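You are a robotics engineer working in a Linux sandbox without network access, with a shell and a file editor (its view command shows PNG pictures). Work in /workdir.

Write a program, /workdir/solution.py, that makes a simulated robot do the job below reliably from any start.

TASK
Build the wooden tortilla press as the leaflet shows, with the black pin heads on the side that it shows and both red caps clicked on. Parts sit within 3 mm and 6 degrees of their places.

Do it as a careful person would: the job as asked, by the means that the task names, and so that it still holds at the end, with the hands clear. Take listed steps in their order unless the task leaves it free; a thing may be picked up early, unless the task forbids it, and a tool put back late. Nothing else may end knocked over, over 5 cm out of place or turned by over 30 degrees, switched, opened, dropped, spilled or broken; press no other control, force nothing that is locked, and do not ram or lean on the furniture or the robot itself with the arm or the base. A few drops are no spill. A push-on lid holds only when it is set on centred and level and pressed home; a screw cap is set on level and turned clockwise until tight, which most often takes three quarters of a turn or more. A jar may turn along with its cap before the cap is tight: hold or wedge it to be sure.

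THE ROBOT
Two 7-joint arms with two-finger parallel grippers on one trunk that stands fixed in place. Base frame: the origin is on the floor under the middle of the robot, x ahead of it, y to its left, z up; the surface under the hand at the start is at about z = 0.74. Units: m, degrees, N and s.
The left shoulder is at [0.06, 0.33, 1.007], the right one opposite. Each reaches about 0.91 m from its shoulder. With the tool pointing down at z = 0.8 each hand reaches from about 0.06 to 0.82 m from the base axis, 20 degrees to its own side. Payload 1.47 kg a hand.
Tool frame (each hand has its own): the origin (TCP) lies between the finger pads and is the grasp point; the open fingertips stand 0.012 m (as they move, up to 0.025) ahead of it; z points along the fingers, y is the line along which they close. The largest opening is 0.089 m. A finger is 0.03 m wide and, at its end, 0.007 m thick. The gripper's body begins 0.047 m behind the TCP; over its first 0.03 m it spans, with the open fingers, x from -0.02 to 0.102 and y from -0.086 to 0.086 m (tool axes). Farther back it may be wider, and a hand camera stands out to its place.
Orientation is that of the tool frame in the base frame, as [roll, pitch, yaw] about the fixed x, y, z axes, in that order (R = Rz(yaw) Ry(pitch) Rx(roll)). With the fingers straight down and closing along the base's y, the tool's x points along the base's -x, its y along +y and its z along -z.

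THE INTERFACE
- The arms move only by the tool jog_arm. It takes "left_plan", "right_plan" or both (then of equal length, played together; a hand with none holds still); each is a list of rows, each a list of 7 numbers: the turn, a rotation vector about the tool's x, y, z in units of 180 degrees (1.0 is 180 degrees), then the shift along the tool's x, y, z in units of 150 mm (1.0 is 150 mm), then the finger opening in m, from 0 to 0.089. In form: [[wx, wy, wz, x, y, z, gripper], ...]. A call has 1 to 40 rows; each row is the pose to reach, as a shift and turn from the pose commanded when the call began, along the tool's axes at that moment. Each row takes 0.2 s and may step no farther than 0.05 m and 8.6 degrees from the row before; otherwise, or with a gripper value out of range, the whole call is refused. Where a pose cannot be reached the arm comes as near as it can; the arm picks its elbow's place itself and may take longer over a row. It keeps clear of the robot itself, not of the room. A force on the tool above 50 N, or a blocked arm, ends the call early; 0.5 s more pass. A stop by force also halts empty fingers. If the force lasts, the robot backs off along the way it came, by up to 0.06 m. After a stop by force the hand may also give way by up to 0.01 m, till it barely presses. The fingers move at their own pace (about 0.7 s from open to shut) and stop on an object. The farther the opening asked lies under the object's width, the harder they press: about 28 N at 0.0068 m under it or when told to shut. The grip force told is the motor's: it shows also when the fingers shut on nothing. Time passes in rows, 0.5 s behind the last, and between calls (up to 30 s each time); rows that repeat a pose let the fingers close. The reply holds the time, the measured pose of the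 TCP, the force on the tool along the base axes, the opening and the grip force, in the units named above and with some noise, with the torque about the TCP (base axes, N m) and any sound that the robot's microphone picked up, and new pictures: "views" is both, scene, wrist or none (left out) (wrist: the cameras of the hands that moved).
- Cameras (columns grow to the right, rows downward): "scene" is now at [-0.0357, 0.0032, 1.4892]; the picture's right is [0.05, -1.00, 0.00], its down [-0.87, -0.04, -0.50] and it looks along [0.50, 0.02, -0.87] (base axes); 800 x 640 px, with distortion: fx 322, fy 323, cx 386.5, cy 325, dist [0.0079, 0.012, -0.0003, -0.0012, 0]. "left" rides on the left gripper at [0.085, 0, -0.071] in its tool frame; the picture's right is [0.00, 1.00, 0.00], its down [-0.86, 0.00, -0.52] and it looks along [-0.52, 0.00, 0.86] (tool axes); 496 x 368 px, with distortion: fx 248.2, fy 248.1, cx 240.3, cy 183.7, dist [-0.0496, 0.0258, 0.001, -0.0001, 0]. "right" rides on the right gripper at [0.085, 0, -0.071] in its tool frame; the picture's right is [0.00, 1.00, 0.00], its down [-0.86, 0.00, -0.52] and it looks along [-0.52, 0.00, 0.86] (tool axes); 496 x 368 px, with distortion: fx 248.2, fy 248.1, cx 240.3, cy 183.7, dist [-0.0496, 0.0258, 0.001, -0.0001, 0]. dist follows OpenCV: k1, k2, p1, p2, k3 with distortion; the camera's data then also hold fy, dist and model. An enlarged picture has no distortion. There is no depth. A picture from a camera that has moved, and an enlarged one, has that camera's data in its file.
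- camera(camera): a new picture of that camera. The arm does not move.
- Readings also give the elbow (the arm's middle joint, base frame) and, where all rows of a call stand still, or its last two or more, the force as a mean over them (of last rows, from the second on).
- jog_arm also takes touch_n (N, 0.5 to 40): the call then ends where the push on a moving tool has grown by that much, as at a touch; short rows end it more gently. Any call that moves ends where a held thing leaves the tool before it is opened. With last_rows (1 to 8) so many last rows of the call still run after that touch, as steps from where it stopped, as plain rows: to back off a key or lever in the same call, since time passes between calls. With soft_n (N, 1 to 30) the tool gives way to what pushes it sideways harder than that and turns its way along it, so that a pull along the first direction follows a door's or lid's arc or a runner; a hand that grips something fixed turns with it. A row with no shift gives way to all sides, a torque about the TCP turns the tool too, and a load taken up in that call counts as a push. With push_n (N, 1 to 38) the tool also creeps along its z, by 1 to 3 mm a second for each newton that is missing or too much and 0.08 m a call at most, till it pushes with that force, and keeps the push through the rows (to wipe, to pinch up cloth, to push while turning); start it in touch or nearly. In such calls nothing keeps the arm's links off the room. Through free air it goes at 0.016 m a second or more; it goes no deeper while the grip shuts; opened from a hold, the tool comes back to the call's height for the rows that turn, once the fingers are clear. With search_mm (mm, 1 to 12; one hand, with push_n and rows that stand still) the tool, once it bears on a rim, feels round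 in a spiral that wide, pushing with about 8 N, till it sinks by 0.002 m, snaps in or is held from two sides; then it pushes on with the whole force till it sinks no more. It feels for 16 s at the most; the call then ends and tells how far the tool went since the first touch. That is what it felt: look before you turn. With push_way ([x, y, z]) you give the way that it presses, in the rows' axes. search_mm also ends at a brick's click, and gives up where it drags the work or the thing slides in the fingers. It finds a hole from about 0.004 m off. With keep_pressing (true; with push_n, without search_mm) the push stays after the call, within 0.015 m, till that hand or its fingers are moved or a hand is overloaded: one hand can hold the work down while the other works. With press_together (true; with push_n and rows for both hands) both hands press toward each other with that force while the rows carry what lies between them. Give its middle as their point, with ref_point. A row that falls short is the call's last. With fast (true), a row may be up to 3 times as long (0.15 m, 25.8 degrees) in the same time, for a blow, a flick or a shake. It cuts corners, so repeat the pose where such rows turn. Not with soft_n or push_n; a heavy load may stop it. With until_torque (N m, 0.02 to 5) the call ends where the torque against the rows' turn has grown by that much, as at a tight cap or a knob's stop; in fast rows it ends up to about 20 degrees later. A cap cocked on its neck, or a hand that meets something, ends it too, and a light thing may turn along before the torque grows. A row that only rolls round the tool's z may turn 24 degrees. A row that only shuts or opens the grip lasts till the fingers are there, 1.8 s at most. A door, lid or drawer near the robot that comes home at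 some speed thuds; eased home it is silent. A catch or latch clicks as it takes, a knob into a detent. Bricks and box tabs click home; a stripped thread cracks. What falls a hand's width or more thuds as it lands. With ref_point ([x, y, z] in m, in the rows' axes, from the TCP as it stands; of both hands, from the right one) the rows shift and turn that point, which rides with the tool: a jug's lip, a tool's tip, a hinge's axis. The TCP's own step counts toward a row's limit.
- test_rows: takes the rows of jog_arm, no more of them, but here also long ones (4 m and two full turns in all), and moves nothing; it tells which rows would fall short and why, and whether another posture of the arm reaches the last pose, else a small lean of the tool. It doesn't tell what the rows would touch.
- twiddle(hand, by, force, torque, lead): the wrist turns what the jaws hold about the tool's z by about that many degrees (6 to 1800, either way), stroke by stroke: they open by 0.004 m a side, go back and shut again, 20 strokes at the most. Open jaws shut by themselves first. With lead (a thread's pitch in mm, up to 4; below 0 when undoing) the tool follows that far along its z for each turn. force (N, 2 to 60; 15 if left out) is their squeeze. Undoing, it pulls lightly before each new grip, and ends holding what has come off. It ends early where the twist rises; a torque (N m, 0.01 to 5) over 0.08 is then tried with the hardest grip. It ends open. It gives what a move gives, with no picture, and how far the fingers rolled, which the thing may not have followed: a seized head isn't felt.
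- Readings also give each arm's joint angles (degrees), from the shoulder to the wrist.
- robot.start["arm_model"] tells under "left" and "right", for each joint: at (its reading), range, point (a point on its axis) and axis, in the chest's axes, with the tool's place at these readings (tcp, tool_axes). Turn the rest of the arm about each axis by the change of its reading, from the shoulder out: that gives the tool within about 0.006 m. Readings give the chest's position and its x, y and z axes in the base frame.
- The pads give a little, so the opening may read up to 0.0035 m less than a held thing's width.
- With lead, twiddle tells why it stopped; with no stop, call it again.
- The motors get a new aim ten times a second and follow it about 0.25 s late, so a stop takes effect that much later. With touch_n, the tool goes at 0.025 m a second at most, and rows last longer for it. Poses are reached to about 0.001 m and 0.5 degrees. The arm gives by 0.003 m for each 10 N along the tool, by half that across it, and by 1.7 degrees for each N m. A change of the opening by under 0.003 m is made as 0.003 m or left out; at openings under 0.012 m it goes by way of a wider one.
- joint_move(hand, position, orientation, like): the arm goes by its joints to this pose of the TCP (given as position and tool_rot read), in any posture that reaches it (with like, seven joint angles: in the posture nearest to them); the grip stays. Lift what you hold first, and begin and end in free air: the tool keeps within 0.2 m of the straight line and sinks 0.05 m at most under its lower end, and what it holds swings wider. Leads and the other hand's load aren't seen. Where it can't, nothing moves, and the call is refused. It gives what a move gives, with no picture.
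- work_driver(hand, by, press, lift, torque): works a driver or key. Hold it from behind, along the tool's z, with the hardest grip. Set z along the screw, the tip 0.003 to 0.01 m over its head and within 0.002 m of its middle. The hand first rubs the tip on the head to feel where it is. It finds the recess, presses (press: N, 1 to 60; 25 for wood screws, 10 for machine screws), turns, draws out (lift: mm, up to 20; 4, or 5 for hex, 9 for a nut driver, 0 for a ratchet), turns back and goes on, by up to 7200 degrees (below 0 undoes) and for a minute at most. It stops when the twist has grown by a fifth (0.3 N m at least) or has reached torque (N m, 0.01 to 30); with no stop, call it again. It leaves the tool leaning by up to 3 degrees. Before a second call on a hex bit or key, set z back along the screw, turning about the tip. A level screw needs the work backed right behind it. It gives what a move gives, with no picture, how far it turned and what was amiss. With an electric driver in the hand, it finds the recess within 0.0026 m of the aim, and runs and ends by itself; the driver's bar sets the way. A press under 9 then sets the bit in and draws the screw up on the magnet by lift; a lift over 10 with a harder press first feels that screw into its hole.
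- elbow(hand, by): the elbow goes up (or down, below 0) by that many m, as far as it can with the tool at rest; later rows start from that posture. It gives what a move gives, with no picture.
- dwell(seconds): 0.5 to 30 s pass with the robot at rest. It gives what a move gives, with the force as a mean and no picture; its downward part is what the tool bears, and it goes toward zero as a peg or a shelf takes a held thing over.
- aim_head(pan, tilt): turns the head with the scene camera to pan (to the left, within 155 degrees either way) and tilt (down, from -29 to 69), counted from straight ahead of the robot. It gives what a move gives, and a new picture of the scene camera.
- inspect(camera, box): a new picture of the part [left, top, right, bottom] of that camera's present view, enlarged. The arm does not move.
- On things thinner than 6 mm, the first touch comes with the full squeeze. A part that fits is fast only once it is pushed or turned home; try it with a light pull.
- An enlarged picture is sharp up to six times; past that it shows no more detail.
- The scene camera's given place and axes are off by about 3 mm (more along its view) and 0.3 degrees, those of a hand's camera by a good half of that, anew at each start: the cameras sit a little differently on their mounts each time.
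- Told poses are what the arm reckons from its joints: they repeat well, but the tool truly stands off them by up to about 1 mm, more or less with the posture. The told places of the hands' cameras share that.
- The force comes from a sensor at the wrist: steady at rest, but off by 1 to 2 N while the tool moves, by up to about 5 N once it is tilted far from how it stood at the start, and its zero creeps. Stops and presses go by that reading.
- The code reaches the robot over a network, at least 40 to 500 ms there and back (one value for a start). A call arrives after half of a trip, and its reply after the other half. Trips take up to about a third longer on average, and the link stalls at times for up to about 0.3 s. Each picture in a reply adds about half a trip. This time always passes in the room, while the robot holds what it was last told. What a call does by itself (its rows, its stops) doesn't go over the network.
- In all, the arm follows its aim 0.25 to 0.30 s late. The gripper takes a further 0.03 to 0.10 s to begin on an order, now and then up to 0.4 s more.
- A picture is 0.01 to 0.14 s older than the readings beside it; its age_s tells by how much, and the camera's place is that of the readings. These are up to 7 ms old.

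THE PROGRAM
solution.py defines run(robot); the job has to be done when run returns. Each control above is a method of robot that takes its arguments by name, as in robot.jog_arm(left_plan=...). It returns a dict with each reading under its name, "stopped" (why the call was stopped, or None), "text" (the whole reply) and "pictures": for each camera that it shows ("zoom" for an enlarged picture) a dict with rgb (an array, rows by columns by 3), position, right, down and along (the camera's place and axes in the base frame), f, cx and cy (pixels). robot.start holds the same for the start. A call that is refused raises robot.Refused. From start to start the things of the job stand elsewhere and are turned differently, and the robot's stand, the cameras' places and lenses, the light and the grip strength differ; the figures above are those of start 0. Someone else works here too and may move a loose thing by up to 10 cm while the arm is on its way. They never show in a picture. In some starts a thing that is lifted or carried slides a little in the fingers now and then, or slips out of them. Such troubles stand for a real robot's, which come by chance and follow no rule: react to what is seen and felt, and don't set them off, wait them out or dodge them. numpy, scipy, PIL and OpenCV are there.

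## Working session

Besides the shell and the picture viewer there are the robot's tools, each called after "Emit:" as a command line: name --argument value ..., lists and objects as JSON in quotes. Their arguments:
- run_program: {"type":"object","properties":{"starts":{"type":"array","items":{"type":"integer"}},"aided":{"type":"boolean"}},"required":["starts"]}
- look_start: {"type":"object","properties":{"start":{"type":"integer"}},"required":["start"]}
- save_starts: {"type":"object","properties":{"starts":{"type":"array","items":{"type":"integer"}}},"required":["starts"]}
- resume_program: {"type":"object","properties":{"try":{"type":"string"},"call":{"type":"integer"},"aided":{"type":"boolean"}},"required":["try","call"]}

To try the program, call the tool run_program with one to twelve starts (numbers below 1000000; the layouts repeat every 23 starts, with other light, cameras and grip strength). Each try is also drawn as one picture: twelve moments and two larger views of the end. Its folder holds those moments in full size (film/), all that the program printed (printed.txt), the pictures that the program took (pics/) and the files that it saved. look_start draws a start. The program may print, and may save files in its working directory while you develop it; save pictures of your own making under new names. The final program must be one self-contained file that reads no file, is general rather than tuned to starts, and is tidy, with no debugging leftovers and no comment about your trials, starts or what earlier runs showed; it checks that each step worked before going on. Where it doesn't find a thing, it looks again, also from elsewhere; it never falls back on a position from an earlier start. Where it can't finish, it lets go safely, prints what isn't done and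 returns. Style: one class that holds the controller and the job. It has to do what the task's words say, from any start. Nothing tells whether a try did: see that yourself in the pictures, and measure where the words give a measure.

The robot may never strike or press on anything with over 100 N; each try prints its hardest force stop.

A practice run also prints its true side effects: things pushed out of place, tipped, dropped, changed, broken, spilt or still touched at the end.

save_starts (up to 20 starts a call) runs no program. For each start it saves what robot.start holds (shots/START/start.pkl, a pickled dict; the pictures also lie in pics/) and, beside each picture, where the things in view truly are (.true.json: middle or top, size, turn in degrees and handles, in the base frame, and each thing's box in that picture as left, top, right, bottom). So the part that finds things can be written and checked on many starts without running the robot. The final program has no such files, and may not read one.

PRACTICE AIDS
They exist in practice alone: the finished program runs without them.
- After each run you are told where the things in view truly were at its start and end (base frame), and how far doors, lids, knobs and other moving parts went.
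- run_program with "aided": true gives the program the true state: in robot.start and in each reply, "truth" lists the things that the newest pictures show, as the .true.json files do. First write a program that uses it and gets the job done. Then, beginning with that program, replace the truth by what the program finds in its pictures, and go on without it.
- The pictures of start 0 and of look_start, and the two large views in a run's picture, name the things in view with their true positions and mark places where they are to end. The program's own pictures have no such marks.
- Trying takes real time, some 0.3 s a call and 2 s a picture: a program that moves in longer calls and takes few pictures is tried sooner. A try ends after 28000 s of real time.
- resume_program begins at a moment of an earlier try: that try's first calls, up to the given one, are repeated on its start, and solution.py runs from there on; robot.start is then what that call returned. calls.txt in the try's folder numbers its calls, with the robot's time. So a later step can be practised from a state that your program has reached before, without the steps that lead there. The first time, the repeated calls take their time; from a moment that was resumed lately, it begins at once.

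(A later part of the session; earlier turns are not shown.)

```bash
cd /workdir/dev; cat geo.py grips.py
```

```text
"""Builds the wooden tortilla press with both arms.

Every part is known by its shape. The cameras find the parts by fitting these shapes to the
pictures, an arm model picks grips and paths that touch nothing else, and each joint is aimed
by measuring the held part and its seat in the same picture. Lengths are in m unless marked.
"""
import itertools
from types import SimpleNamespace as Record

import cv2
import numpy as np
from scipy.sparse.csgraph import dijkstra
from scipy.spatial.transform import Rotation

MM = 1e-3
TABLE = 0.74
HANDS = ("left", "right")
X, Y, Z = np.eye(3)
GREEN, PALE, BROWN, RED, DARK, GREY, TEAL, PAPER = range(8)


# ---------------------------------------------------------------- poses

def shift(x=0.0, y=0.0, z=0.0):
    pose = np.eye(4)
    pose[:3, 3] = x, y, z
    return pose


def turn(axis, degrees):
    pose = np.eye(4)
    pose[:3, :3] = Rotation.from_rotvec(unit(axis) * np.radians(degrees)).as_matrix()
    return pose


def frame(origin, y, z):
    """The pose (or poses) with this origin and these y and z axes."""
    columns = np.stack(np.broadcast_arrays(np.cross(y, z), y, z, origin), -1)
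    pose = np.tile(np.eye(4), columns.shape[:-2] + (1, 1))
    pose[..., :3, :] = columns
    return pose


def nudge(step):
    """The pose for a shift step[:3] and a rotation vector step[3:]."""
    pose = shift(*step[:3])
    pose[:3, :3] = Rotation.from_rotvec(step[3:]).as_matrix()
    return pose


def between(a, b):
    """The shift and rotation vector that lead from pose a to pose b, in a's axes."""
    delta = inverse(a) @ b
    return np.concatenate([delta[:3, 3], Rotation.from_matrix(delta[:3, :3]).as_rotvec()])


def turned(thing, axis, degrees):
    """A copy of a thing, turned about its middle."""
    middle = shift(*carry(thing.pose, thing.shape.middle[None])[0])
    pose = middle @ turn(axis, degrees) @ inverse(middle) @ thing.pose
    return Record(kind=thing.kind, shape=thing.shape, pose=pose)


def inverse(pose):
    return np.linalg.inv(pose)


def carry(pose, points):
    return points @ np.swapaxes(pose[..., :3, :3], -1, -2) + pose[..., None, :3, 3]


def length(v):
    return np.linalg.norm(v, axis=-1)


def unit(v):
    return np.asarray(v, float) / np.maximum(length(v), 1e-12)[..., None]


def spread(low, high, step):
    """The middles of equal pieces of the range, each about step long."""
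    count = max(1, int(round((high - low) / step)))
    return low + (np.arange(count) + 0.5) * (high - low) / count


# ---------------------------------------------------------------- shapes (given in mm)
# A piece has a bounding box, edge points (place, direction, the normals on both sides, whether
# it is a crease) and skin points (place, normal, colour, area).

def edge_points(places, along, side_a, side_b, crease=True):
    columns = [np.broadcast_to(c, np.shape(places)) for c in (places, along, side_a, side_b)]
    return np.column_stack(columns + [np.full(len(places), float(crease))])


def block(xs, ys, zs, colour, pose=np.eye(4)):
    bounds = np.array([xs, ys, zs], float)
    middle, half = bounds.mean(1), (bounds[:, 1] - bounds[:, 0]) / 2
    edges, skin = [], []
    for i, j, k in ((0, 1, 2), (1, 2, 0), (2, 0, 1)):
        u, v, w = np.eye(3)[[i, j, k]]
        run = spread(-half[i], half[i], max(2.0, half[i] / 14))[:, None] * u
        for a, b in itertools.product((-1, 1), repeat=2):
            edges.append(edge_points(middle + run + a * half * v + b * half * w, u, a * v, b * w))
        step = max(5.0, half.max() / 6)
        face = [a * v + b * w for a in spread(-half[j], half[j], step)
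                for b in spread(-half[k], half[k], step)]
        area = 4 * half[j] * half[k] / len(face)
        skin += [[*(middle + s * half * u + p), *(s * u), colour, area]
                 for p in face for s in (-1, 1)]
    edges, skin = np.vstack(edges), np.array(skin)
    edges[:, :12] = (edges[:, :12].reshape(-1, 4, 3) @ pose[:3, :3].T).reshape(-1, 12)
    skin[:, :6] = (skin[:, :6].reshape(-1, 2, 3) @ pose[:3, :3].T).reshape(-1, 6)
    return Record(pose=pose @ shift(*middle * MM), half=half * MM, edges=edges, skin=skin)


def lathe(profile, colour, axis=Z, foot=(0, 0, 0)):
    """A turned piece; the profile lists (height, radius) from one end to the other."""
    across = unit(np.cross(axis, Y))
    angles = np.radians(np.arange(0, 360, 7.5))[:, None]
    ring = lambda a: np.cos(a) * across + np.sin(a) * np.cross(axis, across)
    out, half_step = ring(angles), np.radians(3.75)
    path = np.array([(profile[0][0], 0), *profile, (profile[-1][0], 0)], float)
    slopes = unit(np.diff(path, axis=0))
    normal = lambda k, radial: slopes[k, 0] * radial - slopes[k, 1] * axis
    edges, skin = [], []
    for k in range(len(slopes)):
        (h0, r0), (h1, r1) = path[k], path[k + 1]
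        if k:
            crease = slopes[k] @ slopes[k - 1] < 0.9
            edges.append(edge_points(foot + h0 * axis + r0 * out, np.cross(axis, out),
                                     normal(k - 1, out), normal(k, out), crease))
        span = length(path[k + 1] - path[k])
        for t in spread(0, 1, max(2.0, span / 24) / span) if h1 > h0 else []:
            places = foot + (h0 + t * (h1 - h0)) * axis + (r0 + t * (r1 - r0)) * out
            edges.append(edge_points(places, slopes[k, 0] * axis + slopes[k, 1] * out,
                                     normal(k, ring(angles - half_step)),
                                     normal(k, ring(angles + half_step)), False))
        bands = spread(0, 1, max(5.0, span / 8) / span)
        for t in bands:
            radius = r0 + t * (r1 - r0)
            places = foot + (h0 + t * (h1 - h0)) * axis + radius * out[::4]
            area = np.pi * radius * span / len(bands) / 6
            skin.append(np.column_stack([places, normal(k, out[::4]), [[colour, area]] * 12]))
    low, high, radius = path[0, 0], path[-1, 0], path[:, 1].max()
    half = np.where(np.abs(axis) > 0.5, (high - low) / 2, radius)
    return Record(pose=shift(*(foot + axis * (low + high) / 2) * MM), half=half * MM,
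                  edges=np.vstack(edges), skin=np.vstack(skin))


def paintwork(xs, ys, z, colour):
    """A patch of colour, which has no edges of its own."""
    patch = block(xs, ys, (z - 0.1, z), colour)
    patch.edges = patch.edges[:0]
    return patch


def round_mark(middle, normal, radius):
    u = unit(np.cross(normal, X))
    angles = np.radians(np.arange(0, 360, 15))[:, None]
    out = np.cos(angles) * u + np.sin(angles) * np.cross(normal, u)
    return edge_points(middle + radius * out, np.cross(normal, out), normal, normal)


def groove(height, radius):
    angles = np.radians(np.arange(0, 360, 5))[:, None]
    out = np.cos(angles) * X + np.sin(angles) * Y
    return edge_points(height * Z + radius * out, np.cross(Z, out), out, out)


def square_mark(middle, half):
    run = spread(-half, half, 2.0)[:, None]
    return np.vstack([edge_points(middle + run * u + half * np.cross(Z, u), u, Z, Z)
                      for u in (X, Y, -X, -Y)])


def shape(pieces, marks=()):
    """Joins pieces and the outlines of holes in the first of them to one thing."""
    edges = np.vstack([p.edges for p in pieces] + list(marks))
    skin = np.vstack([p.skin for p in pieces])
    edge_of = [i for i, p in enumerate(pieces) for _ in p.edges]
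    return Record(
        poses=np.array([p.pose for p in pieces]), halves=np.array([p.half for p in pieces]),
        edge=edges[:, :3] * MM, along=edges[:, 3:6], side_a=edges[:, 6:9], side_b=edges[:, 9:12],
        crease=edges[:, 12] > 0, edge_of=np.array(edge_of + [0] * (len(edges) - len(edge_of))),
        skin=skin[:, :3] * MM, normal=skin[:, 3:6], colour=skin[:, 6].astype(int),
        area=skin[:, 7], skin_of=np.array([i for i, p in enumerate(pieces) for _ in p.skin]),
        colours=np.array([int(p.skin[0, 6]) for p in pieces]),
        middle=np.average(skin[:, :3], 0, skin[:, 7]) * MM)


def bore(x, z, half_width):
    return [round_mark(np.array([x, s * half_width, z]), s * Y, 4.7) for s in (-1, 1)]


def post(height, bore_height):
    return shape([block((-17, 17), (-9, 9), (24, height), PALE),
                  block((-7.5, 7.5), (-7.5, 7.5), (0, 24), PALE)], bore(0, bore_height, 9))


# The press's frame is the board's: x toward the hinge, the pin heads toward -y. Posts, lid and
# lever share these axes. A pin's z runs from under its head to its tip, a cap's into its mouth.
SHAPES = {
    "board": shape([block((-125, 125), (-80, 80), (0, 28), BROWN)],
                   [square_mark(np.array([x, y, 28]), 8.05)
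                    for x in (-100, 100) for y in (-24.8, 24.8)]),
    "short post": post(72, 56),
    "tall post": post(98, 80),
    "lid": shape([block((-70, 114), (-15, 15), (20, 44), BROWN),
                  block((-78, 82), (-80, 80), (0, 20), BROWN),
                  paintwork((-19, 19), (28, 66), 20, RED),
                  paintwork((-19, 19), (-66, -28), 20, RED)], bore(100, 32, 15)),
    "lever": shape([block((-117, 70), (-15, 15), (0, 24), PALE),
                    lathe([(70, 9), (95, 11.5), (132, 11.5), (141, 8), (145, 3)], TEAL, X,
                          (0, 0, 12))], bore(-100, 12, 15)),
    "pin": shape([lathe([(-18, 8), (-15, 11), (0, 11)], DARK),
                  lathe([(0, 4), (77.7, 4), (79, 2.7)], GREY)]),
    "cap": shape([lathe([(0, 11), (15, 11), (18, 8)], RED)],
                 [round_mark(0 * Z, -Z, 4.4)] * 2 + [groove(10.7, 11)]),
    "block": shape([block((-115, 115), (-30, 30), (0, 26), PALE)],
                   [round_mark(np.array([x, 0, 26]), Z, 11.2) for x in (-87, -29, 29, 87)]),
    "rest": shape([block((-60, 60), (-30, 30), (0, 17), PALE)]),
    "leaflet": shape([block((-2, 0), (-210, 210), (0, 304), PAPER, turn(Y, -30)),
                      block((-190, -2), (-210, 210), (0, 2), PAPER)]),
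    "open fingers": shape([block((-14.2, 14.8), sorted((s * y0, s * y1)), zs, DARK) for s in (-1, 1)
                           for y0, y1, zs in ((44.4, 47.2, (-26, 10.4)), (47.2, 52.7, (-1, 11)))]),
}


def hand_boxes(opening):
    """Boxes (x, y, z ranges in mm, tool frame) that hold the gripper; its fingers come first."""
    inner = opening / MM / 2
    link = inner - 9
    tip = np.sqrt(55 ** 2 - link ** 2) - 30
    elbow = 74 - 0.1 * (tip - 12) + 0.55 * (inner - 22)
    sides = [((-15, 15), (inner, inner + 7), (tip - 38, tip)),
             ((-15, 15), (inner + 7, inner + 13), (tip - 38, tip - 10)),
             ((-17, 17), (inner, inner + 19), (tip - 62, tip - 34)),
             ((-17, 17), (inner + 19, inner + 37), (-75, tip - 48)),
             ((-8, 8), (40, elbow), (-90, tip - 63))]
    boxes = [(x, sorted(s * np.array(y)), z) for x, y, z in sides for s in (-1, 1)]
    boxes += [((-22, 28), (-56, 56), (-80, -48)), ((-38, 38), (-55, 55), (-150, -80)),
              ((-53, -30), (-22, 22), (-118, -80)), ((70, 106), (-15, 15), (-99, -64)),
              ((36, 75), (-6, 6), (-122, -88))]
    return np.array(boxes, float) * MM


# ---------------------------------------------------------------- boxes and cameras

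def solids(things):
    """The boxes of these things, as poses and half sizes."""
    if not things:
        return np.zeros((0, 4, 4)), np.zeros((0, 3))
    return (np.concatenate([t.pose @ t.shape.poses for t in things]),
            np.concatenate([t.shape.halves for t in things]))


def box_set(ranges):
    """Poses and half sizes of boxes that are given by their x, y and z ranges."""
    return frame(ranges.mean(-1), Y, Z), (ranges[..., 1] - ranges[..., 0]) / 2


def box_gaps(poses_a, halves_a, poses_b, halves_b):
    """How far paired boxes are apart at least, by their separating axes; below 0 they overlap."""
    a, b = np.swapaxes(poses_a[:, :3, :3], 1, 2), np.swapaxes(poses_b[:, :3, :3], 1, 2)
    axes = np.concatenate([a, b, np.cross(a[:, :, None], b[:, None]).reshape(-1, 9, 3)], 1)
    apart = np.abs(axes @ (poses_b - poses_a)[:, :3, 3:])
    for poses, halves in ((poses_a, halves_a), (poses_b, halves_b)):
        apart -= np.abs(axes @ poses[:, :3, :3]) @ halves[..., None]
    size = length(axes)
    return np.where(size > 1e-3, apart[..., 0] / np.maximum(size, 1e-3), -np.inf).max(1)


def clearance(poses, halves, fixed_poses, fixed_halves, cap=0.03):
    """The least gap, up to cap, between each row of moving boxes and a set of fixed boxes."""
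    least = np.full(len(poses), cap)
    local = carry(inverse(fixed_poses), poses[..., :3, 3].reshape(-1, 3))
    rough = length(np.maximum(np.abs(local) - fixed_halves[:, None], 0))
    near = rough.reshape(len(fixed_poses), *poses.shape[:2]) < length(halves) + cap
    fixed, row, box = np.nonzero(near)
    np.minimum.at(least, row, box_gaps(poses[row, box], halves[box],
                                       fixed_poses[fixed], fixed_halves[fixed]))
    return least


def ray_entries(eye, points, poses, halves):
    """For each box (or eye) and point: at which share of the way from the eye to the point the box
    is entered, or inf."""
    into = inverse(poses)
    start = carry(into, eye[..., None, :])
    way = carry(into, points) - start
    way[np.abs(way) < 1e-12] = 1e-12
    a, b = (-halves[:, None] - start) / way, (halves[:, None] - start) / way
    near, far = np.minimum(a, b).max(-1), np.maximum(a, b).min(-1)
    return np.where((near < far) & (far > 0), near, np.inf)


def project(view, points):
    """Pixels and depths of points in a view."""
    local = (points - view.pose[:3, 3]) @ view.pose[:3, :3]
    depth = local[..., 2]
    return local[..., :2] / np.maximum(depth, 1e-3)[..., None] * view.f + view.centre, depth


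def rays(view, pixels):
    """The ways along which pixels look, each one unit deep."""
    flat = (pixels - view.centre) / view.f
    return np.concatenate([flat, np.ones_like(flat[..., :1])], -1) @ view.pose[:3, :3].T


# ---------------------------------------------------------------- grips and seats (given in mm)

def grip_set(closing, width, patch, down, angles, bounds, cost=0.0):
    """Tool poses in a part's frame, leaning by the angles from the way down. The pads cover as
    much of the patch as they can while their corners stay within bounds(approach)."""
    patch = np.array(list(itertools.product(*[spread(*r, 1.5) for r in patch])))
    offsets = np.array(list(itertools.product(np.arange(-22, 22.5), [0], np.arange(-32, 12.5))))
    corners = np.array(list(itertools.product((-15, 15), [0], (-12, 25))))
    poses, costs = [], []
    for angle, flip in itertools.product(angles, (1, -1)):
        base = frame(patch.mean(0), flip * closing, turn(closing, angle)[:3, :3] @ down)
        low, high = np.array(bounds(base[:3, 2]), float).T
        reach = carry(base, offsets[:, None] + corners)
        allowed = offsets[((reach >= low) & (reach <= high)).all((1, 2))]
        local = carry(inverse(base), patch) - allowed[:, None]
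        inside = np.minimum(15 - np.abs(local[..., 0]), 18.5 - np.abs(local[..., 2] - 6.5))
        cover = np.clip(inside / 4, 0, 1).mean(1) - 1e-3 * length(allowed + [0, 0, 6.5])
        if cover.max() > 0.06:
            poses.append(base @ shift(*allowed[cover.argmax()]))
            poses[-1][:3, 3] *= MM
            costs.append(cost + 2 * (1 - cover.max()))
    return Record(poses=np.array(poses), costs=np.array(costs), width=width * MM)


ANY = (-999, 999)
SHUT_TIPS = 24 * MM


def post_grips(height):
    """Grips at the top, and dearer ones along the length for a post that lies in a tight spot."""
    def grips(halves, patch, span, angles, cost):
        def bounds(approach):
            return [(-999, s) if a > 0.7 else (-s, 999) if a < -0.7 else ANY
                    for a, s in zip(approach, (14, 6))] + [span]

        x, y = halves
        return [grip_set(Y, 2 * y, [(-x, x), (0, 0), patch], -Z, angles, bounds, cost),
                grip_set(X, 2 * x, [(0, 0), (-y, y), patch], -Z, angles, bounds, cost)]

    body, peg, leans = (17, 9), (7.5, 7.5), (0, 15, 30, 42, 56, 70, 90)
    return [*grips(body, (height - 41, height - 8), (height - 43, 999), leans[:4], 0),
            *grips(body, (height - 26, height), (height - 34, 999), leans, 0.8),
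            *grips(body, (height - 13, height), (height - 14, 999), (0, 30, 56, 90), 2.2),
            *grips(body, (24, 44), (-999, 50), (90, 135), 2),
            *grips(peg, (0, 20), (-999, 22), (90,), 3)]


LEANS = (0, -10, 10, -20, 20, -30, 30, -42, 42)
GRIPS = {
    "short post": post_grips(72),
    "tall post": post_grips(98),
    "lid": [grip_set(Y, 30, [(-9, 21), (0, 0), (22, 44)], -Z, LEANS,
                     lambda _: [ANY, ANY, (23, 999)])],
    "lever": [grip_set(Y, 30, [(-20, 10), (0, 0), (2, 24)], -Z, LEANS,
                       lambda _: [ANY, ANY, (3, 999)]),
              grip_set(Z, 24, [(-20, 10), (3, 15), (12, 12)], -Y, LEANS[:5],
                       lambda _: [ANY, (3, 999), ANY])],
    "pin": [grip_set(Y, 22, [(0, 0), (0, 0), (-15, -2)], X, (0, -15, -30),
                     lambda _, deep=deep: [(-999, deep), ANY, (-999, -2.6)], cost)
            for deep, cost in ((13, 0), (8.3, 0.5), (5.8, 1.5))],
    "cap": [grip_set(Y, 22, [(0, 0), (0, 0), (low, 15)], -Z, angles, lambda _, b=bounds: b, cost)
            for angles, low, bounds, cost in (
                ((0, 20, 35, 45, 55, 65), 2, [ANY, ANY, (2.6, 999)], 0),
                ((65, 69), 2, [(-10, 999), ANY, (2.6, 999)], 0),
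                ((16, 20, 90), 2, [(-8.3, 999), ANY, (2.6, 999)], 0.5),
                ((155, 160, 180), 0, [(-8.3, 999), ANY, (-999, 15.3)], 0.5))],
}
# Grips that serve only to get a fallen part out of an awkward spot.
GRIPS["short post"] += [grip_set(Z, 72, [(-7, 7), (-7, 7), (36, 36)], down, (0, -20, 20, -35, 35),
                                 lambda _, b=bounds: b, 3)
                        for down, bounds in ((Y, [ANY, (-999, 12), ANY]),
                                             (X, [(-999, 17), ANY, ANY]))]
GRIPS["pin"].append(grip_set(Y, 8, [(0, 0), (0, 0), (8, 30)], X, (0, -25, 25),
                             lambda _: [(-999, 5), ANY, (3, 999)], 3))
GRIPS["cap"].append(grip_set(Z, 18, [(-8, 8), (-8, 8), (9, 9)], X, (0,),
                             lambda _: [(-999, 5), ANY, ANY], 2))
# The lid is best held with the hand's camera looking toward its hinge.
GRIPS["lid"][0].costs += 0.4 * (GRIPS["lid"][0].poses[:, 0, 0] > 0)
# A lever that lies on its side is set down on an edge, from which it tips flat.
ON_EDGE = shift(0, -15 * MM) @ turn(X, 42) @ shift(0, 15 * MM)


def on_its_side(part):
    return part.kind == "lever" and abs(part.pose[2, 1]) > 0.5


def push_set(end, way):
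    """Poses in which the front edge of the shut fingertips bears on the middle of a part's end."""
    poses = [frame(end * MM * Z, flip * Y, turn(Y, way * angle)[:3, :3] @ Z * way)
             for angle in (25, 40, 55, 70) for flip in (1, -1)]
    poses = [p @ shift(-14.5 * MM * np.sign(way * p[2, 0]), 0, -SHUT_TIPS) for p in poses]
    return Record(poses=np.array(poses), costs=np.repeat([0.3, 0, 0, 0.2], 2), width=0)


def shove_set():
    """Poses of shut fingertips that are about to push along x on a thing at the origin, each with
    its lead before it meets the thing."""
    leans = [np.eye(4)] + [turn(turn(Z, side)[:3, 1], lean) for side in range(0, 360, 45)
                           for lean in (15, 30, 45) if lean < 45 or 90 <= side <= 270]
    poses, leads, costs = [], [], []
    for lean, roll, lead in itertools.product(leans, range(0, 360, 90), (7, 16, 30)):
        pose = lean @ turn(Y, 180) @ turn(Z, roll)
        front, _, low = np.abs(pose[:3, :2]) @ [15, 7]
        tips = shift((-front - lead) * MM, 0, (low + 3.5) * MM) @ pose
        poses.append(tips @ shift(0, 0, -SHUT_TIPS))
        leads.append(lead * MM)
        costs.append(low / 5 + max(-4 * pose[0, 2], 0) + abs(lead - 16) / 20)
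    return Record(poses=np.array(poses), leads=np.array(leads), costs=np.array(costs))


SHOVES = shove_set()
PUSHES = {"pin": push_set(-18, 1), "cap": push_set(18, -1)}
FINGER_GAP = 7 * MM
# With the pin's head against one post, a clicked cap stands so far off the other.
CAP_GAP = 1 * MM
LIFT = np.outer([0.02, 0.045, 0.075, 0.11], Z)
HALF_TURNS = np.array([turn(Z, 0), turn(Z, 180)])
LIKE_POSES = {"short post": HALF_TURNS, "tall post": HALF_TURNS, "lid": HALF_TURNS[:1],
              "lever": HALF_TURNS[:1], "pin": np.array([turn(Z, a) for a in range(0, 360, 8)]),
              "cap": np.array([turn(Z, a) for a in range(0, 360, 15)])}


def seat(kind, place, way, entry, stroke, touch, joint=None, guides=(), aside=0):
    """Where a part goes in the press and its way in. So far before its place it first meets
    something (entry) and is clear of everything (stroke). It is fed with up to touch newtons,
    aside by so much in x, to the joint that it makes with its guides."""
    pose = frame(np.array(place) * MM, *((Y, Z) if way[2] else (X, Y)))
    return Record(kind=kind, pose=pose, way=way, entry=entry * MM, stroke=stroke * MM, touch=touch,
                  joint=np.array(joint or place) * MM, guides=guides, aside=aside * MM * X,
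                  seen=pose, part=None, failed=False, clicked=False, pushes=0)


def leaflet_steps():
    """The seats in the order of the leaflet; those of one step may be filled in any order."""
    def pin_and_cap(x, z, guides):
        pin = seat("pin", (x, -33.8, z), Y, 79, 92, 3, (x, 0, z), guides)
        return [[pin], [seat("cap", (x, 33.8, z), -Y, 11.4, 30, 4, (x, 44, z), [pin])]]

    short, tall = ([seat(kind, (x, y, 4), -Z, 24, 40, 4) for y in (-24.8, 24.8)]
                   for kind, x in (("short post", 100), ("tall post", -100)))
    lid = seat("lid", (0, 0, 28), -Z, 48, 85, 4, (100, 0, 60), short, aside=-2)
    lever = seat("lever", (0, 0, 72), -Z, 30, 45, 4, (-100, 0, 84), tall)
    return [short, tall, [lid], *pin_and_cap(100, 60, short + [lid]),
            [lever], *pin_and_cap(-100, 84, tall + [lever])]


# Offsets across the way in at which a part is tried, one after the other.
PROBES = np.array([(0, 0)] * 2 + [(r * np.cos(a), r * np.sin(a)) for r in (1.2, 2.4)
                                  for a in np.radians([90, 270, 0, 180, 45, 225, 135, 315])]) * MM
```

```bash
cd /workdir/dev; cat plan.py job.py
```

```text
    # ------------------------------------------------------------ planning

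    def stances(self, hand, part, grips, poses, offsets, wanted=True, gap=FINGER_GAP):
        """For each wanted grip and each pose of the part: the cost of working there, the arm's
        joints at the last offset, and the best of the poses that are alike for this part."""
        poses = np.array(poses)[:, None] @ LIKE_POSES[part.kind]
        tools = poses @ grips.poses[:, None, None]
        lean = np.degrees(np.arccos(np.clip(-tools[..., 2, 2], -1, 1)))
        costs, joints = np.full(lean.shape, np.inf), np.zeros(lean.shape + (7,))
        live = (lean < 80) & np.reshape(wanted, (-1, 1, 1))
        if live.any():
            joints[live], costs[live] = self.postures(
                hand, tools[live], grips.width + gap, self.obstacles(hand, [part]), offsets)
        # The hand's camera measures best when it looks down at a slant.
        sight = tools[..., 2, :3] @ unit([-0.085, 0, 0.09])
        costs += 0.5 * (lean / 45) ** 2 + 2 * np.maximum(sight + 0.6, 0)
        grip, pose = np.indices(costs.shape[:2])
        best = costs.argmin(2)
        return Record(costs=costs[grip, pose, best], joints=joints[grip, pose, best],
                      poses=poses[pose, best])

    def way_in(self, seat):
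        """Offsets from a seat, back along the way in and then up."""
        back = -self.board.pose[:3, :3] @ seat.way
        offsets = [back * s for s in np.linspace(0, seat.stroke, 4)[1:]]
        return np.array(offsets + [offsets[-1] + 0.04 * Z])

    def hand_on_side(self, side):
        """The hand on the press's +y (the caps') or -y (the pin heads') side."""
        return HANDS[int(side * self.board.pose[1, 1] < 0)]

    def part_room(self, part, poses):
        return clearance(poses[:, None] @ part.shape.poses, part.shape.halves,
                         *solids(self.others(part)))

    def free_places(self, part, count):
        """Poses in which the part could be set down on the bare table."""
        spots = self.random.uniform([0.25, -0.55, 0], [0.8, 0.55, 2 * np.pi], (12 * count, 3))
        lies = [LIES[part.kind][k] for k in STEADY_LIES.get(part.kind, [0])]
        poses = np.concatenate([self.settle(part.kind, lie, some, bare=True)
                                for lie, some in zip(lies, np.array_split(spots, len(lies)))])
        room = self.part_room(part, poses)
        edge = self.inside_table(poses[:, :3, 3]) - 1.5 * part.shape.halves.max()
        off_board = np.abs(carry(inverse(self.board.pose), poses[:, :3, 3]))[:, :2] > (0.19, 0.14)
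        poses = poses[(room > 0.025) & (edge > 0.06) & off_board.any(1)]
        poses = poses[self.random.permutation(len(poses))[:count]]
        return poses @ ON_EDGE if on_its_side(part) else poses

    @staticmethod
    def move(option, grip, put, place, seat=None):
        """One of an option's grips, with where it takes the part and where it puts it."""
        def stance(found, k):
            return Record(pose=found.poses[grip, k], joints=found.joints[grip, k])

        grips, take = option.grips, option.take
        return Record(hand=option.hand, part=option.part, grip=grips.poses[grip], width=grips.width,
                      take=stance(take, 0), put=stance(put, place), seat=seat,
                      cost=grips.costs[grip] + take.costs[grip, 0] + put.costs[grip, place])

    def cost(self, move):
        """What a move costs; one that was tried before is dearer each time."""
        return move.cost + 0.7 * self.tried.count((move.part.kind, move.hand, move.grip.tobytes()))

    def stopovers(self, part, options, slack):
        """Moves to the table, each with the cost of going on from there added. Where no grip leads
        on, it is still a gain to have the part more upright and nearer to the press."""
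        places = self.free_places(part, 16 if part.kind in ("cap", "pin") else 30)
        if not len(places):
            return []
        remote = (3 * length((places - self.board.pose)[:, :2, 3])
                  + 2 * np.maximum(1 - self.inside_table(places[:, :3, 3]) / 0.2, 0))
        onward, moves = 12 - 2 * places[:, 2, 2] + remote, []
        best_take = min((o.take.costs[:, 0] + o.grips.costs).min() for o in options)
        best_put = min((o.put.costs.min(1) + o.grips.costs).min() for o in options)
        for option in options:
            takes = option.take.costs[:, 0] + option.grips.costs
            puts = option.put.costs.min(1) + option.grips.costs
            wanted = (takes < best_take + slack) | (puts < best_put + slack)
            option.there = self.stances(option.hand, part, option.grips, places, LIFT, wanted)
            onward = np.minimum(onward, (option.there.costs + puts[:, None]).min(0))
        for option in options:
            takes = option.take.costs + option.grips.costs[:, None]
            total = takes + option.there.costs + onward + remote
            grip, place = np.unravel_index(total.argmin(), total.shape)
            if total[grip, place] < np.inf:
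                moves.append(self.move(option, grip, option.there, place))
                moves[-1].cost = total[grip, place] + 1
        return moves

    def best_move(self, parts, step):
        """The best way to take one of these parts straight to a seat of the step or, where no one
        grip does that well, to a place on the table from which a grip will; or None."""
        kind = parts[0].kind
        due = kind == step[0].kind
        seats = [s for s in (step if due else self.seats) if s.kind == kind and not s.part]
        goals, way_in = [self.board.pose @ seat.pose for seat in seats], self.way_in(seats[0])
        enders = [self.hand_on_side(1)] if kind == "cap" else HANDS
        moves, choices = [], []
        for part in parts:
            options = []
            for hand, grips in itertools.product(HANDS, GRIPS[kind]):
                take = self.stances(hand, part, grips, [part.pose], LIFT)
                put = self.stances(hand, part, grips, goals, way_in, hand in enders, 0)
                options.append(Record(hand=hand, part=part, grips=grips, take=take, put=put))
                moves += [self.move(options[-1], g, put, k, seats[k])
                          for g, k in np.argwhere(take.costs + put.costs < np.inf) if due]
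            if not due or any(o.put.costs.min() < np.inf for o in options):
                choices.append((part, options))
        for attempt, bearable in enumerate((5.5, 7, 8.5, 10, 11.5, 13, np.inf)):
            for part, options in choices if attempt else ():
                moves += self.stopovers(part, options, 0.5 + attempt)
            moves.sort(key=self.cost)
            while moves and self.cost(moves[0]) < bearable:
                move = moves.pop(0)
                if self.route(move.hand, move.take.joints):
                    return move
        return None

    def can_take(self, part, things):
        """Whether any grip gets at the part if just these things stand on the table."""
        known, self.things = self.things, things
        found = any(self.stances(hand, part, grips, [part.pose], LIFT).costs.min() < 5
                    for grips, hand in itertools.product(GRIPS[part.kind], HANDS))
        self.things = known
        return found

    def in_the_way(self, part):
        """Whether the press, as it grows, would meet this loose part or shut it in."""
        last = max(k for k, step in enumerate(self.steps) if step[0].kind == part.kind)
        coming = [Record(kind=seat.kind, shape=SHAPES[seat.kind], pose=self.board.pose @ seat.pose)
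                  for step in self.steps[:last + 1] for seat in step if not seat.part]
        poses, halves = solids([part])
        room = clearance(poses[None], halves, *solids(coming), 0.2)[0]
        return room < 5 * MM or room < 0.2 and not self.can_take(part, self.things + coming)

    def plan(self, step):
        """The next move for a step, or None. Parts that would get in the way go first, and so do
        those that block the part that is due."""
        loose, due = self.loose(*GRIPS), self.loose(step[0].kind)
        self.need(due, f"no {step[0].kind} is to be seen")
        blocking = ([t] for t in loose for part in due if t is not part
                    and self.can_take(part, self.others(t)) > self.can_take(part, self.things))
        for parts in itertools.chain(([t] for t in loose if self.in_the_way(t)), [due], blocking):
            if move := self.best_move(parts, step):
                self.tried.append((move.part.kind, move.hand, move.grip.tobytes()))
                return move
        return None

    def slides(self, part):
        """Ways for a part to slide or swing along the table to where a grip gets at it, the best
        first. Each is given as the point to push on and that point's stroke."""
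        shares = np.linspace(0.15, 1, 8)
        middle = carry(part.pose, part.shape.middle[None])[0]
        motions = [(middle, [shift(*share * span * turn(Z, angle)[:3, 0]) for share in shares])
                   for angle in range(0, 360, 20) for span in (0.05, 0.11, 0.18)]
        heights = part.shape.edge[:, 2]
        ends = carry(part.pose, np.outer([heights.min() + 0.01, heights.max() - 0.01], Z))
        for (end, other), angle in itertools.product((ends, ends[::-1]), (-50, -30, 30, 50)):
            pivot = shift(*end + 0.8 * (other - end))
            motions.append((end, [pivot @ turn(Z, s * angle) @ inverse(pivot) for s in shares]))
        points, paths = map(np.array, zip(*motions))
        strokes = carry(paths[:, -1], points[:, None])[:, 0] - points
        room = self.part_room(part, paths.reshape(-1, 4, 4) @ part.pose).reshape(paths.shape[:2])
        margin = self.inside_table(carry(paths[:, -1], middle[None])[:, 0])
        free = (margin > min(0.08, self.inside_table(middle[None])[0] - 0.01)) & (margin > 0.04)
        free &= (room.min(1) > -4 * MM) & (length(strokes) > 0.015)
        if not free.any():
            return []
        goals = paths[free, -1] @ part.pose
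        costs = [self.stances(hand, part, grips, goals, LIFT).costs + grips.costs[:, None]
                 for hand, grips in itertools.product(HANDS, GRIPS[part.kind])]
        costs = np.vstack(costs).min(0) + 15 * length(strokes[free])
        return [(points[free][k], strokes[free][k]) for k in np.argsort(costs) if costs[k] < np.inf]

    def best_shove(self, part):
        """How shut fingertips can push a part that no grip gets at to a better place, or None."""
        floor = carry(part.pose, part.shape.edge)[:, 2].min()
        for (point, stroke), hand in itertools.product(self.slides(part), HANDS):
            way = unit(stroke)
            entry = ray_entries(point - 0.3 * way, point[None], *solids([part])).min()
            contact = (point - 0.3 * (1 - min(entry, 1)) * way) * [1, 1, 0] + floor * Z
            tools = frame(contact, np.cross(Z, way), Z) @ SHOVES.poses
            joints, costs = self.postures(hand, tools, 0, self.obstacles(hand), LIFT)
            live = np.flatnonzero(costs < np.inf)
            if not len(live):
                continue
            tools, joints = tools[live], joints[live]
            goals = frame(stroke + SHOVES.leads[live, None] * way, Y, Z) @ tools
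            back = np.linspace(0 * stroke, -stroke, 9)[1:]
            costs = costs[live] + SHOVES.costs[live] + self.postures(
                hand, goals, 0, self.obstacles(hand, [part]), [*back, *LIFT])[1]
            best = costs.argmin()
            if costs[best] < np.inf and self.route(hand, joints[best]):
                return Record(hand=hand, start=tools[best], goal=goals[best], joints=joints[best])
        return None

    # ------------------------------------------------------------ taking and putting

    def withdraw(self, hand):
        """Takes the hand out along the ways by which it came in."""
        while self.exits[hand]:
            way, mark = self.exits[hand].pop()
            tool = self.tool(hand)
            self.jog(hand, shift(*way * max((mark - tool)[:3, 3] @ way, 0)) @ tool, step=0.012)

    def roomy_opening(self, hand, part, width, tools, gaps):
        """The widest opening, one of the gaps (mm) over the width, that fits at these poses."""
        obstacles = self.obstacles(hand, [part])
        return width + MM * next((gap for gap in gaps if self.hand_room(
            hand, tools, width + gap * MM, obstacles).min() > 1.1 * MM), gaps[-1])

    def let_go(self, hand):
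        part, self.load[hand] = self.load[hand], None
        here = self.tool(hand)[None]
        self.set_fingers(hand, self.roomy_opening(hand, part, part.width, here, (12, 8, 4.5)))
        self.withdraw(hand)

    def carrying_station(self, hand, tool, joints):
        """Where a carry begins or ends, over a tool pose at the table. It is as low as there is
        room for, since a part that falls from higher up may bounce off the table."""
        tools = frame(LIFT[1:], Y, Z) @ tool
        joints, strains = self.solve(hand, tools, seeds=np.tile(joints, (len(tools), 1)))
        roomy = (strains < np.inf) & (self.path_room(hand, joints, self.obstacles(hand)) > 0.018)
        lowest = roomy.argmax() if roomy.any() else -1
        return Record(tool=tools[lowest], joints=joints[lowest])

    def take(self, move):
        """Picks the part up; False if a close look shows that it needs another grip."""
        hand, part = move.hand, move.part
        part.pose = move.take.pose
        tools = frame(np.vstack([0 * Z, LIFT]), Y, Z) @ part.pose @ move.grip
        opening = self.roomy_opening(hand, part, move.width, tools, (16, 13, 10, 7))
        self.set_fingers(hand, opening)
        self.need(self.travel(hand, move.take.joints), f"the arm found no way to the {part.kind}")
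        self.exits[hand] = [(Z, self.tool(hand))]
        for doubt, height, step in ((4, 0.045, 0.02), (1.5, 0, 0.004)):
            if not self.look_at_part(hand, part, doubt):
                self.withdraw(hand)
                return False
            goal = shift(0, 0, height) @ part.pose @ move.grip
            self.need(self.jog(hand, goal, step, rest=1, touch_n=5),
                      f"the fingers met something on the way to the {part.kind}")
        self.set_fingers(hand, 0)
        grip = move.grip @ nudge(between(goal, self.tool(hand)) * [1, 0, 1, 0, 1, 0])
        part.width, part.in_hand = self.width(hand), inverse(grip)
        if not (-4 * MM < part.width - move.width < 2 * MM and self.holds_as_meant(hand, part)):
            self.set_fingers(hand, opening)
            raise RuntimeError(f"the fingers did not get hold of the {part.kind}")
        self.note("taken", part.kind, part.width, setattr(part, "grip", grip))
        self.load[hand], part.just_taken = part, True
        station = self.carrying_station(hand, self.tool(hand), self.joints(hand))
        self.exits[hand] = [(Z, station.tool)]
        self.withdraw(hand)
        return True

    def bring(self, hand, place):
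        """Moves the held part to a pose, gently; at a touch it looks whether the part has slid."""
        part, start = self.load[hand], self.tool(hand)
        for _ in range(3):
            if self.jog(hand, place @ inverse(part.in_hand), touch_n=5):
                return
            self.jog(hand, start)
            self.measure_load(hand)
        raise RuntimeError(f"something is in the way of the {part.kind}")

    def set_down(self, hand, stance):
        part = self.load[hand]
        station = self.carrying_station(hand, stance.pose @ inverse(part.in_hand), stance.joints)
        self.need(self.travel(hand, station.joints), f"the arm found no way with the {part.kind}")
        self.exits[hand] = [(Z, self.tool(hand))]
        self.measure_load(hand)
        self.bring(hand, shift(0, 0, 6 * MM) @ stance.pose)
        tool = stance.pose @ inverse(part.in_hand)
        self.jog(hand, shift(0, 0, -4 * MM) @ tool, 0.6 * MM, touch_n=2.5)
        if on_its_side(part):
            self.exits[hand].append((-tool[:3, 2], tool @ shift(0, 0, -0.035)))
        self.let_go(hand)
        if on_its_side(part):
            part.pose = stance.pose @ inverse(ON_EDGE)

    def shove(self, kind):
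        """Pushes a part of this kind that no grip gets at to where one does."""
        shove = next(filter(None, map(self.best_shove, self.loose(kind))), None)
        self.need(shove, f"no hand gets at the {kind}")
        hand = shove.hand
        self.tried.append((kind, hand, None))
        self.note("shove", kind, hand, shove.start[:3, 2:].T.ravel(), (shove.goal - shove.start)[:3, 3])
        self.set_fingers(hand, 0)
        self.need(self.travel(hand, shove.joints), f"the arm found no way to the {kind}")
        self.exits[hand] = [(Z, self.tool(hand))]
        self.need(self.jog(hand, shove.start, 4 * MM, touch_n=4),
                  f"the fingers met something on the way to the {kind}")
        self.jog(hand, shove.goal, 3 * MM, touch_n=7)
        self.jog(hand, shift(*0.008 * unit((shove.start - shove.goal)[:3, 3])) @ self.tool(hand))

    def put_aside(self, hand):
        """Sets the held part down on a free place nearby."""
        part = self.load[hand]
        part.just_taken = False
        grips = Record(poses=inverse(part.in_hand)[None], width=part.width)
        found = self.stances(hand, part, grips, self.free_places(part, 80), LIFT)
        costs = found.costs[0] + 6 * length((found.poses[0] - part.pose)[:, :2, 3])
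        self.need((costs < np.inf).any(), f"there is no place for the {part.kind}")
        best = costs.argmin()
        self.set_down(hand, Record(pose=found.poses[0, best], joints=found.joints[0, best]))

    # ------------------------------------------------------------ joining

    def place_of(self, seat):
        """Where a part has to go, given how the parts that guide it really stand."""
        joints = [carry(g.seen @ inverse(g.pose), seat.joint[None])[0] for g in seat.guides]
        return self.board.pose @ shift(*np.mean(joints or [seat.joint], 0) - seat.joint) @ seat.pose

    def come_to(self, hand, seat, joints, way):
        """Takes the hand to its station over a seat and measures the press from there."""
        self.need(self.travel(hand, joints), f"the arm found no way to the {seat.kind}'s place")
        if self.load[hand]:
            self.measure_load(hand)
        self.need(self.look_at_seat(hand, seat, 3, 1.5), "the press is not where it was")
        self.exits[hand] = [(Z, self.tool(hand)), (-way, self.tool(hand))]

    def feel_for_hole(self, hand, way):
        """Lets a peg that bears on a rim circle till it sinks in."""
        self.take_in(self.robot.jog_arm(
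            **{hand + "_plan": [[0.0] * 6 + [self.opening[hand]]] * 4}, push_n=4, search_mm=5,
            push_way=(way @ self.tool(hand)[:3, :3]).tolist()))

    def insert(self, move):
        """Slides the held part into its seat, feeling round for the way where it meets an edge."""
        hand, part, seat = move.hand, move.part, move.seat
        like = inverse(self.board.pose @ seat.pose) @ move.put.pose
        way = self.board.pose[:3, :3] @ seat.way
        across = np.array([X, np.cross(seat.way, X)])

        def aim(back, aside=seat.aside):
            offset = self.board.pose[:3, :3] @ (aside - back * seat.way)
            return shift(*offset) @ self.place_of(seat) @ like @ inverse(part.in_hand)

        def left():
            return (aim(0) - self.tool(hand))[:3, 3] @ way

        self.come_to(hand, seat, move.put.joints, way)
        back = seat.entry + 3 * MM
        for gap in (seat.stroke, back):
            self.bring(hand, aim(gap) @ part.in_hand)
        if seat.kind == "cap":
            self.prop(seat.guides[0])
        for count, offset in enumerate(PROBES @ across):
            if count < 2 or not seat.way[2]:
                self.measure_load(hand)
                self.look_at_seat(hand, seat, 1.2, 0.6)
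            aside = seat.aside + offset
            self.jog(hand, aim(back, aside))
            self.jog(hand, aim(-1.5 * MM, aside), 1.5 * MM, touch_n=seat.touch)
            if "post" in seat.kind and count in (0, 1, 5) and left() > 4.5 * MM:
                self.feel_for_hole(hand, way)
            self.note("fed", part.kind, count, round(left() * 1e3, 1), self.force(hand), self.state["stopped"])
            if left() < 4.5 * MM:
                break
            back = left() + 3 * MM
            self.jog(hand, aim(back, aside))
        else:
            if seat.kind == "pin" and seat.failed:
                seat.guides[-1].part = None
            seat.failed = not seat.failed
            raise RuntimeError(f"the {part.kind} does not go in")
        if seat.aside.any():
            self.look_at_seat(hand, seat, 1.5, 0.3)
            offset = (inverse(self.place_of(seat)) @ part.pose)[1, 3] * Y
            self.jog(hand, aim(left() + 0.7 * MM, offset))
        seat.part = part
        if seat.kind == "cap":
            self.squeeze(seat, 20)
        self.let_go(hand)

    def prop(self, seat, deeper=0.0):
        """Sets shut fingertips where the outer end of a seated pin or cap belongs, or deeper."""
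        side = 1 if seat.kind == "cap" else -1
        hand, pushes = self.hand_on_side(side), PUSHES[seat.kind]
        out = side * self.board.pose[:3, 1]
        offsets = np.array([0.015 * out, 0.03 * out, 0.03 * out + 0.04 * Z])
        found = self.stances(hand, seat.part, pushes, [self.board.pose @ seat.pose], offsets, gap=0)
        costs = found.costs[:, 0] + pushes.costs
        best = costs.argmin()
        self.need(costs[best] < np.inf, f"no hand can push on the {seat.kind}")
        grip = inverse(self.board.pose) @ found.poses[best, 0] @ pushes.poses[best]
        self.set_fingers(hand, 0)
        self.come_to(hand, seat, found.joints[best, 0], -out)
        goal = shift(*-deeper * out) @ self.board.pose @ grip
        self.need(self.jog(hand, shift(*0.03 * out) @ goal, touch_n=6),
                  f"the fingers met something on the way to the {seat.kind}")
        self.jog(hand, shift(*0.008 * out) @ goal, 4 * MM, touch_n=5)
        for _ in range(3):
            self.jog(hand, goal, MM, touch_n=3)
            if (self.tool(hand) - goal)[:3, 3] @ out < (4 if side > 0 else 1.5) * MM:
                break
        else:
            raise RuntimeError(f"the fingers do not get to the {seat.kind}")
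        self.note("prop", seat.kind, between(self.tool(hand), self.board.pose @ grip), self.state["stopped"])

    def squeeze(self, seat, limit):
        """Presses cap and pin together between the hands, up to a force or the click."""
        pin_hand, cap_hand = self.hand_on_side(-1), self.hand_on_side(1)
        ways = {pin_hand: self.board.pose[:3, 1], cap_hand: -self.board.pose[:3, 1]}
        starts = {h: (self.tool(h)[:3, 3], self.force(h)) for h in HANDS}
        sent = dict.fromkeys(HANDS, 0.0)

        def advance(hand):
            return (self.tool(hand)[:3, 3] - starts[hand][0]) @ ways[hand]

        def press(steps, count):
            plans = {}
            for hand, step in steps.items():
                sent[hand] += step
                row = step * ways[hand] @ self.tool(hand)[:3, :3] / 0.15
                rows = [(row * min(k / count, 1)).tolist() for k in range(1, count + 2)]
                plans[hand + "_plan"] = [[0, 0, 0, *r, self.opening[hand]] for r in rows]
            self.take_in(self.robot.jog_arm(**plans))

        while not seat.clicked and advance(cap_hand) < 9 * MM and sent[cap_hand] < 0.03:
            force = max((starts[h][1] - self.force(h)) @ ways[h] for h in HANDS)
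            if force > limit:
                break
            step = np.clip(0.2 * (limit - force), 0.6, 1.5) * MM
            press({cap_hand: step, pin_hand: np.clip(step / 2 - advance(pin_hand), -MM, 2 * MM)}, 2)
            self.note("squeeze", round(force, 1), [round(advance(h) * 1e3, 1) for h in ways], seat.clicked)
        press({h: advance(h) - sent[h] for h in HANDS}, 5)

    def press_home(self, seat):
        """Pushes on a cap that takes more force than the fingers can hold it with."""
        seat.pushes += 1
        for end in (seat.guides[0], seat):
            if not self.exits[self.hand_on_side(1 if end is seat else -1)]:
                self.prop(end)
        self.squeeze(seat, 42)
        self.need(seat.clicked, "the cap does not click")

    def centre(self, cap):
        """Nudges a capped pin to the middle, as pressing the cap on can leave its posts leaning."""
        ends, depths = {1: cap, -1: cap.guides[0]}, {1: -CAP_GAP, -1: 0.0}
        miss, nudges = self.off_centre(cap), 0
        while abs(miss) > 1.2 * MM:
            self.need(nudges < 4, "the pin does not stay in the middle")
            side = 1 if miss > 0 else -1
            self.prop(ends[side], np.clip(depths[side], -2.5 * MM, 2.5 * MM))
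            self.clear_hands()
            miss, nudges = self.off_centre(cap), nudges + 1
            depths[side] += side * miss

    def check_seat(self, hand, seat):
        """Looks whether the part that was let go sits in its place."""
        self.look_at_seat(hand, seat, 2, 1, doubtful=[seat])
        part, miss = seat.part, between(self.place_of(seat), self.board.pose @ seat.seen)
        self.note("seated", seat.kind, round(part.support, 2), part.shown, miss)
        near = length(miss[:2]) < 4 * MM and abs(miss[2]) < (4 if seat.way[2] else 9) * MM
        self.need(part.shown < 20 or part.support > 0.3 and near,
                  f"the {seat.kind} is not in its place")

    # ------------------------------------------------------------ the job

    def clear_hands(self):
        for hand in HANDS:
            if any(seat.part is self.load[hand] for seat in self.seated()):
                self.let_go(hand)
            self.withdraw(hand)
        for hand in HANDS:
            if self.load[hand] and self.load[hand].just_taken:
                self.put_aside(hand)
            if not self.load[hand]:
                self.set_fingers(hand, 0.089)
            self.need(self.park(hand), "the arm found no way back")

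    def build(self):
        """Fills the seats that are empty, in the order of the leaflet, as far as it gets without a
        new survey."""
        surveyed = len(self.tried)
        for step in self.steps:
            most = len(self.tried) + 3 + 2 * len(step)
            while not all(seat.part for seat in step):
                self.need(len(self.tried) < most, "several moves have come to nothing")
                move = self.plan(step)
                if not move:
                    if len(self.tried) == surveyed:
                        self.shove(step[0].kind)
                    return
                self.note("move", move.part.kind, move.hand, round(move.cost, 1), bool(move.seat), (move.take.pose @ move.grip)[:3, 2:].T.ravel(), (move.put.pose @ move.grip)[:3, 2:].T.ravel())
                if self.take(move):
                    if move.seat:
                        self.insert(move)
                        self.check_seat(move.hand, move.seat)
                    else:
                        self.set_down(move.hand, move.put)
                if not (step[0].kind == "cap" and step[0].part):
                    self.need(self.park(move.hand), "the arm found no way back")
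            if step[0].kind == "cap" and not step[0].clicked and step[0].pushes < 3:
                self.press_home(step[0])
            if any(self.exits.values()) or step[0].kind == "cap":
                self.clear_hands()

    def undone(self):
        return [f"{seat.kind} of step {number}" for number, step in enumerate(self.steps, 1)
                for seat in step if not seat.part or seat.kind == "cap" and not seat.clicked]

    def give_up(self):
        """Lowers what the hands still hold till it rests, lets go and draws back."""
        for hand in HANDS:
            try:
                if self.load[hand]:
                    tool = self.tool(hand)
                    self.exits[hand] = [(Z, tool)]
                    self.jog(hand, shift(0, 0, TABLE - tool[2, 3]) @ tool, touch_n=4)
                    self.let_go(hand)
                self.withdraw(hand)
                self.park(hand)
            except self.troubles as trouble:
                print(f"The {hand} arm stays where it is: {trouble}.")

    def run(self):
        """Looks, builds and looks again, till the press is seen to be whole."""
        for hand in HANDS:
            self.exits[hand] = [(Z, shift(0, 0, 1.07))]
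        progress = []
        for tries_left in range(ROUNDS, -1, -1):
            progress.append((len(self.tried), sum(seat.pushes for seat in self.seats)))
            if progress.count(progress[-1]) > 4:
                break
            try:
                self.clear_hands()
                self.survey()
                for hand in HANDS:
                    if self.load[hand]:
                        self.put_aside(hand)
                        self.need(self.park(hand), "the arm found no way back")
                if not self.undone():
                    for seat in self.seats:
                        if seat.kind == "cap":
                            self.centre(seat)
                    print("The press is built.")
                    return
                if tries_left:
                    self.build()
            except self.troubles as trouble:
                print(f"Setback: {trouble}.")
                self.note("setback", trouble)
        self.give_up()
        print("Not done:", ", ".join(self.undone()) or "the last check of the pins")


def run(robot):
    PressBuilder(robot).run()
```

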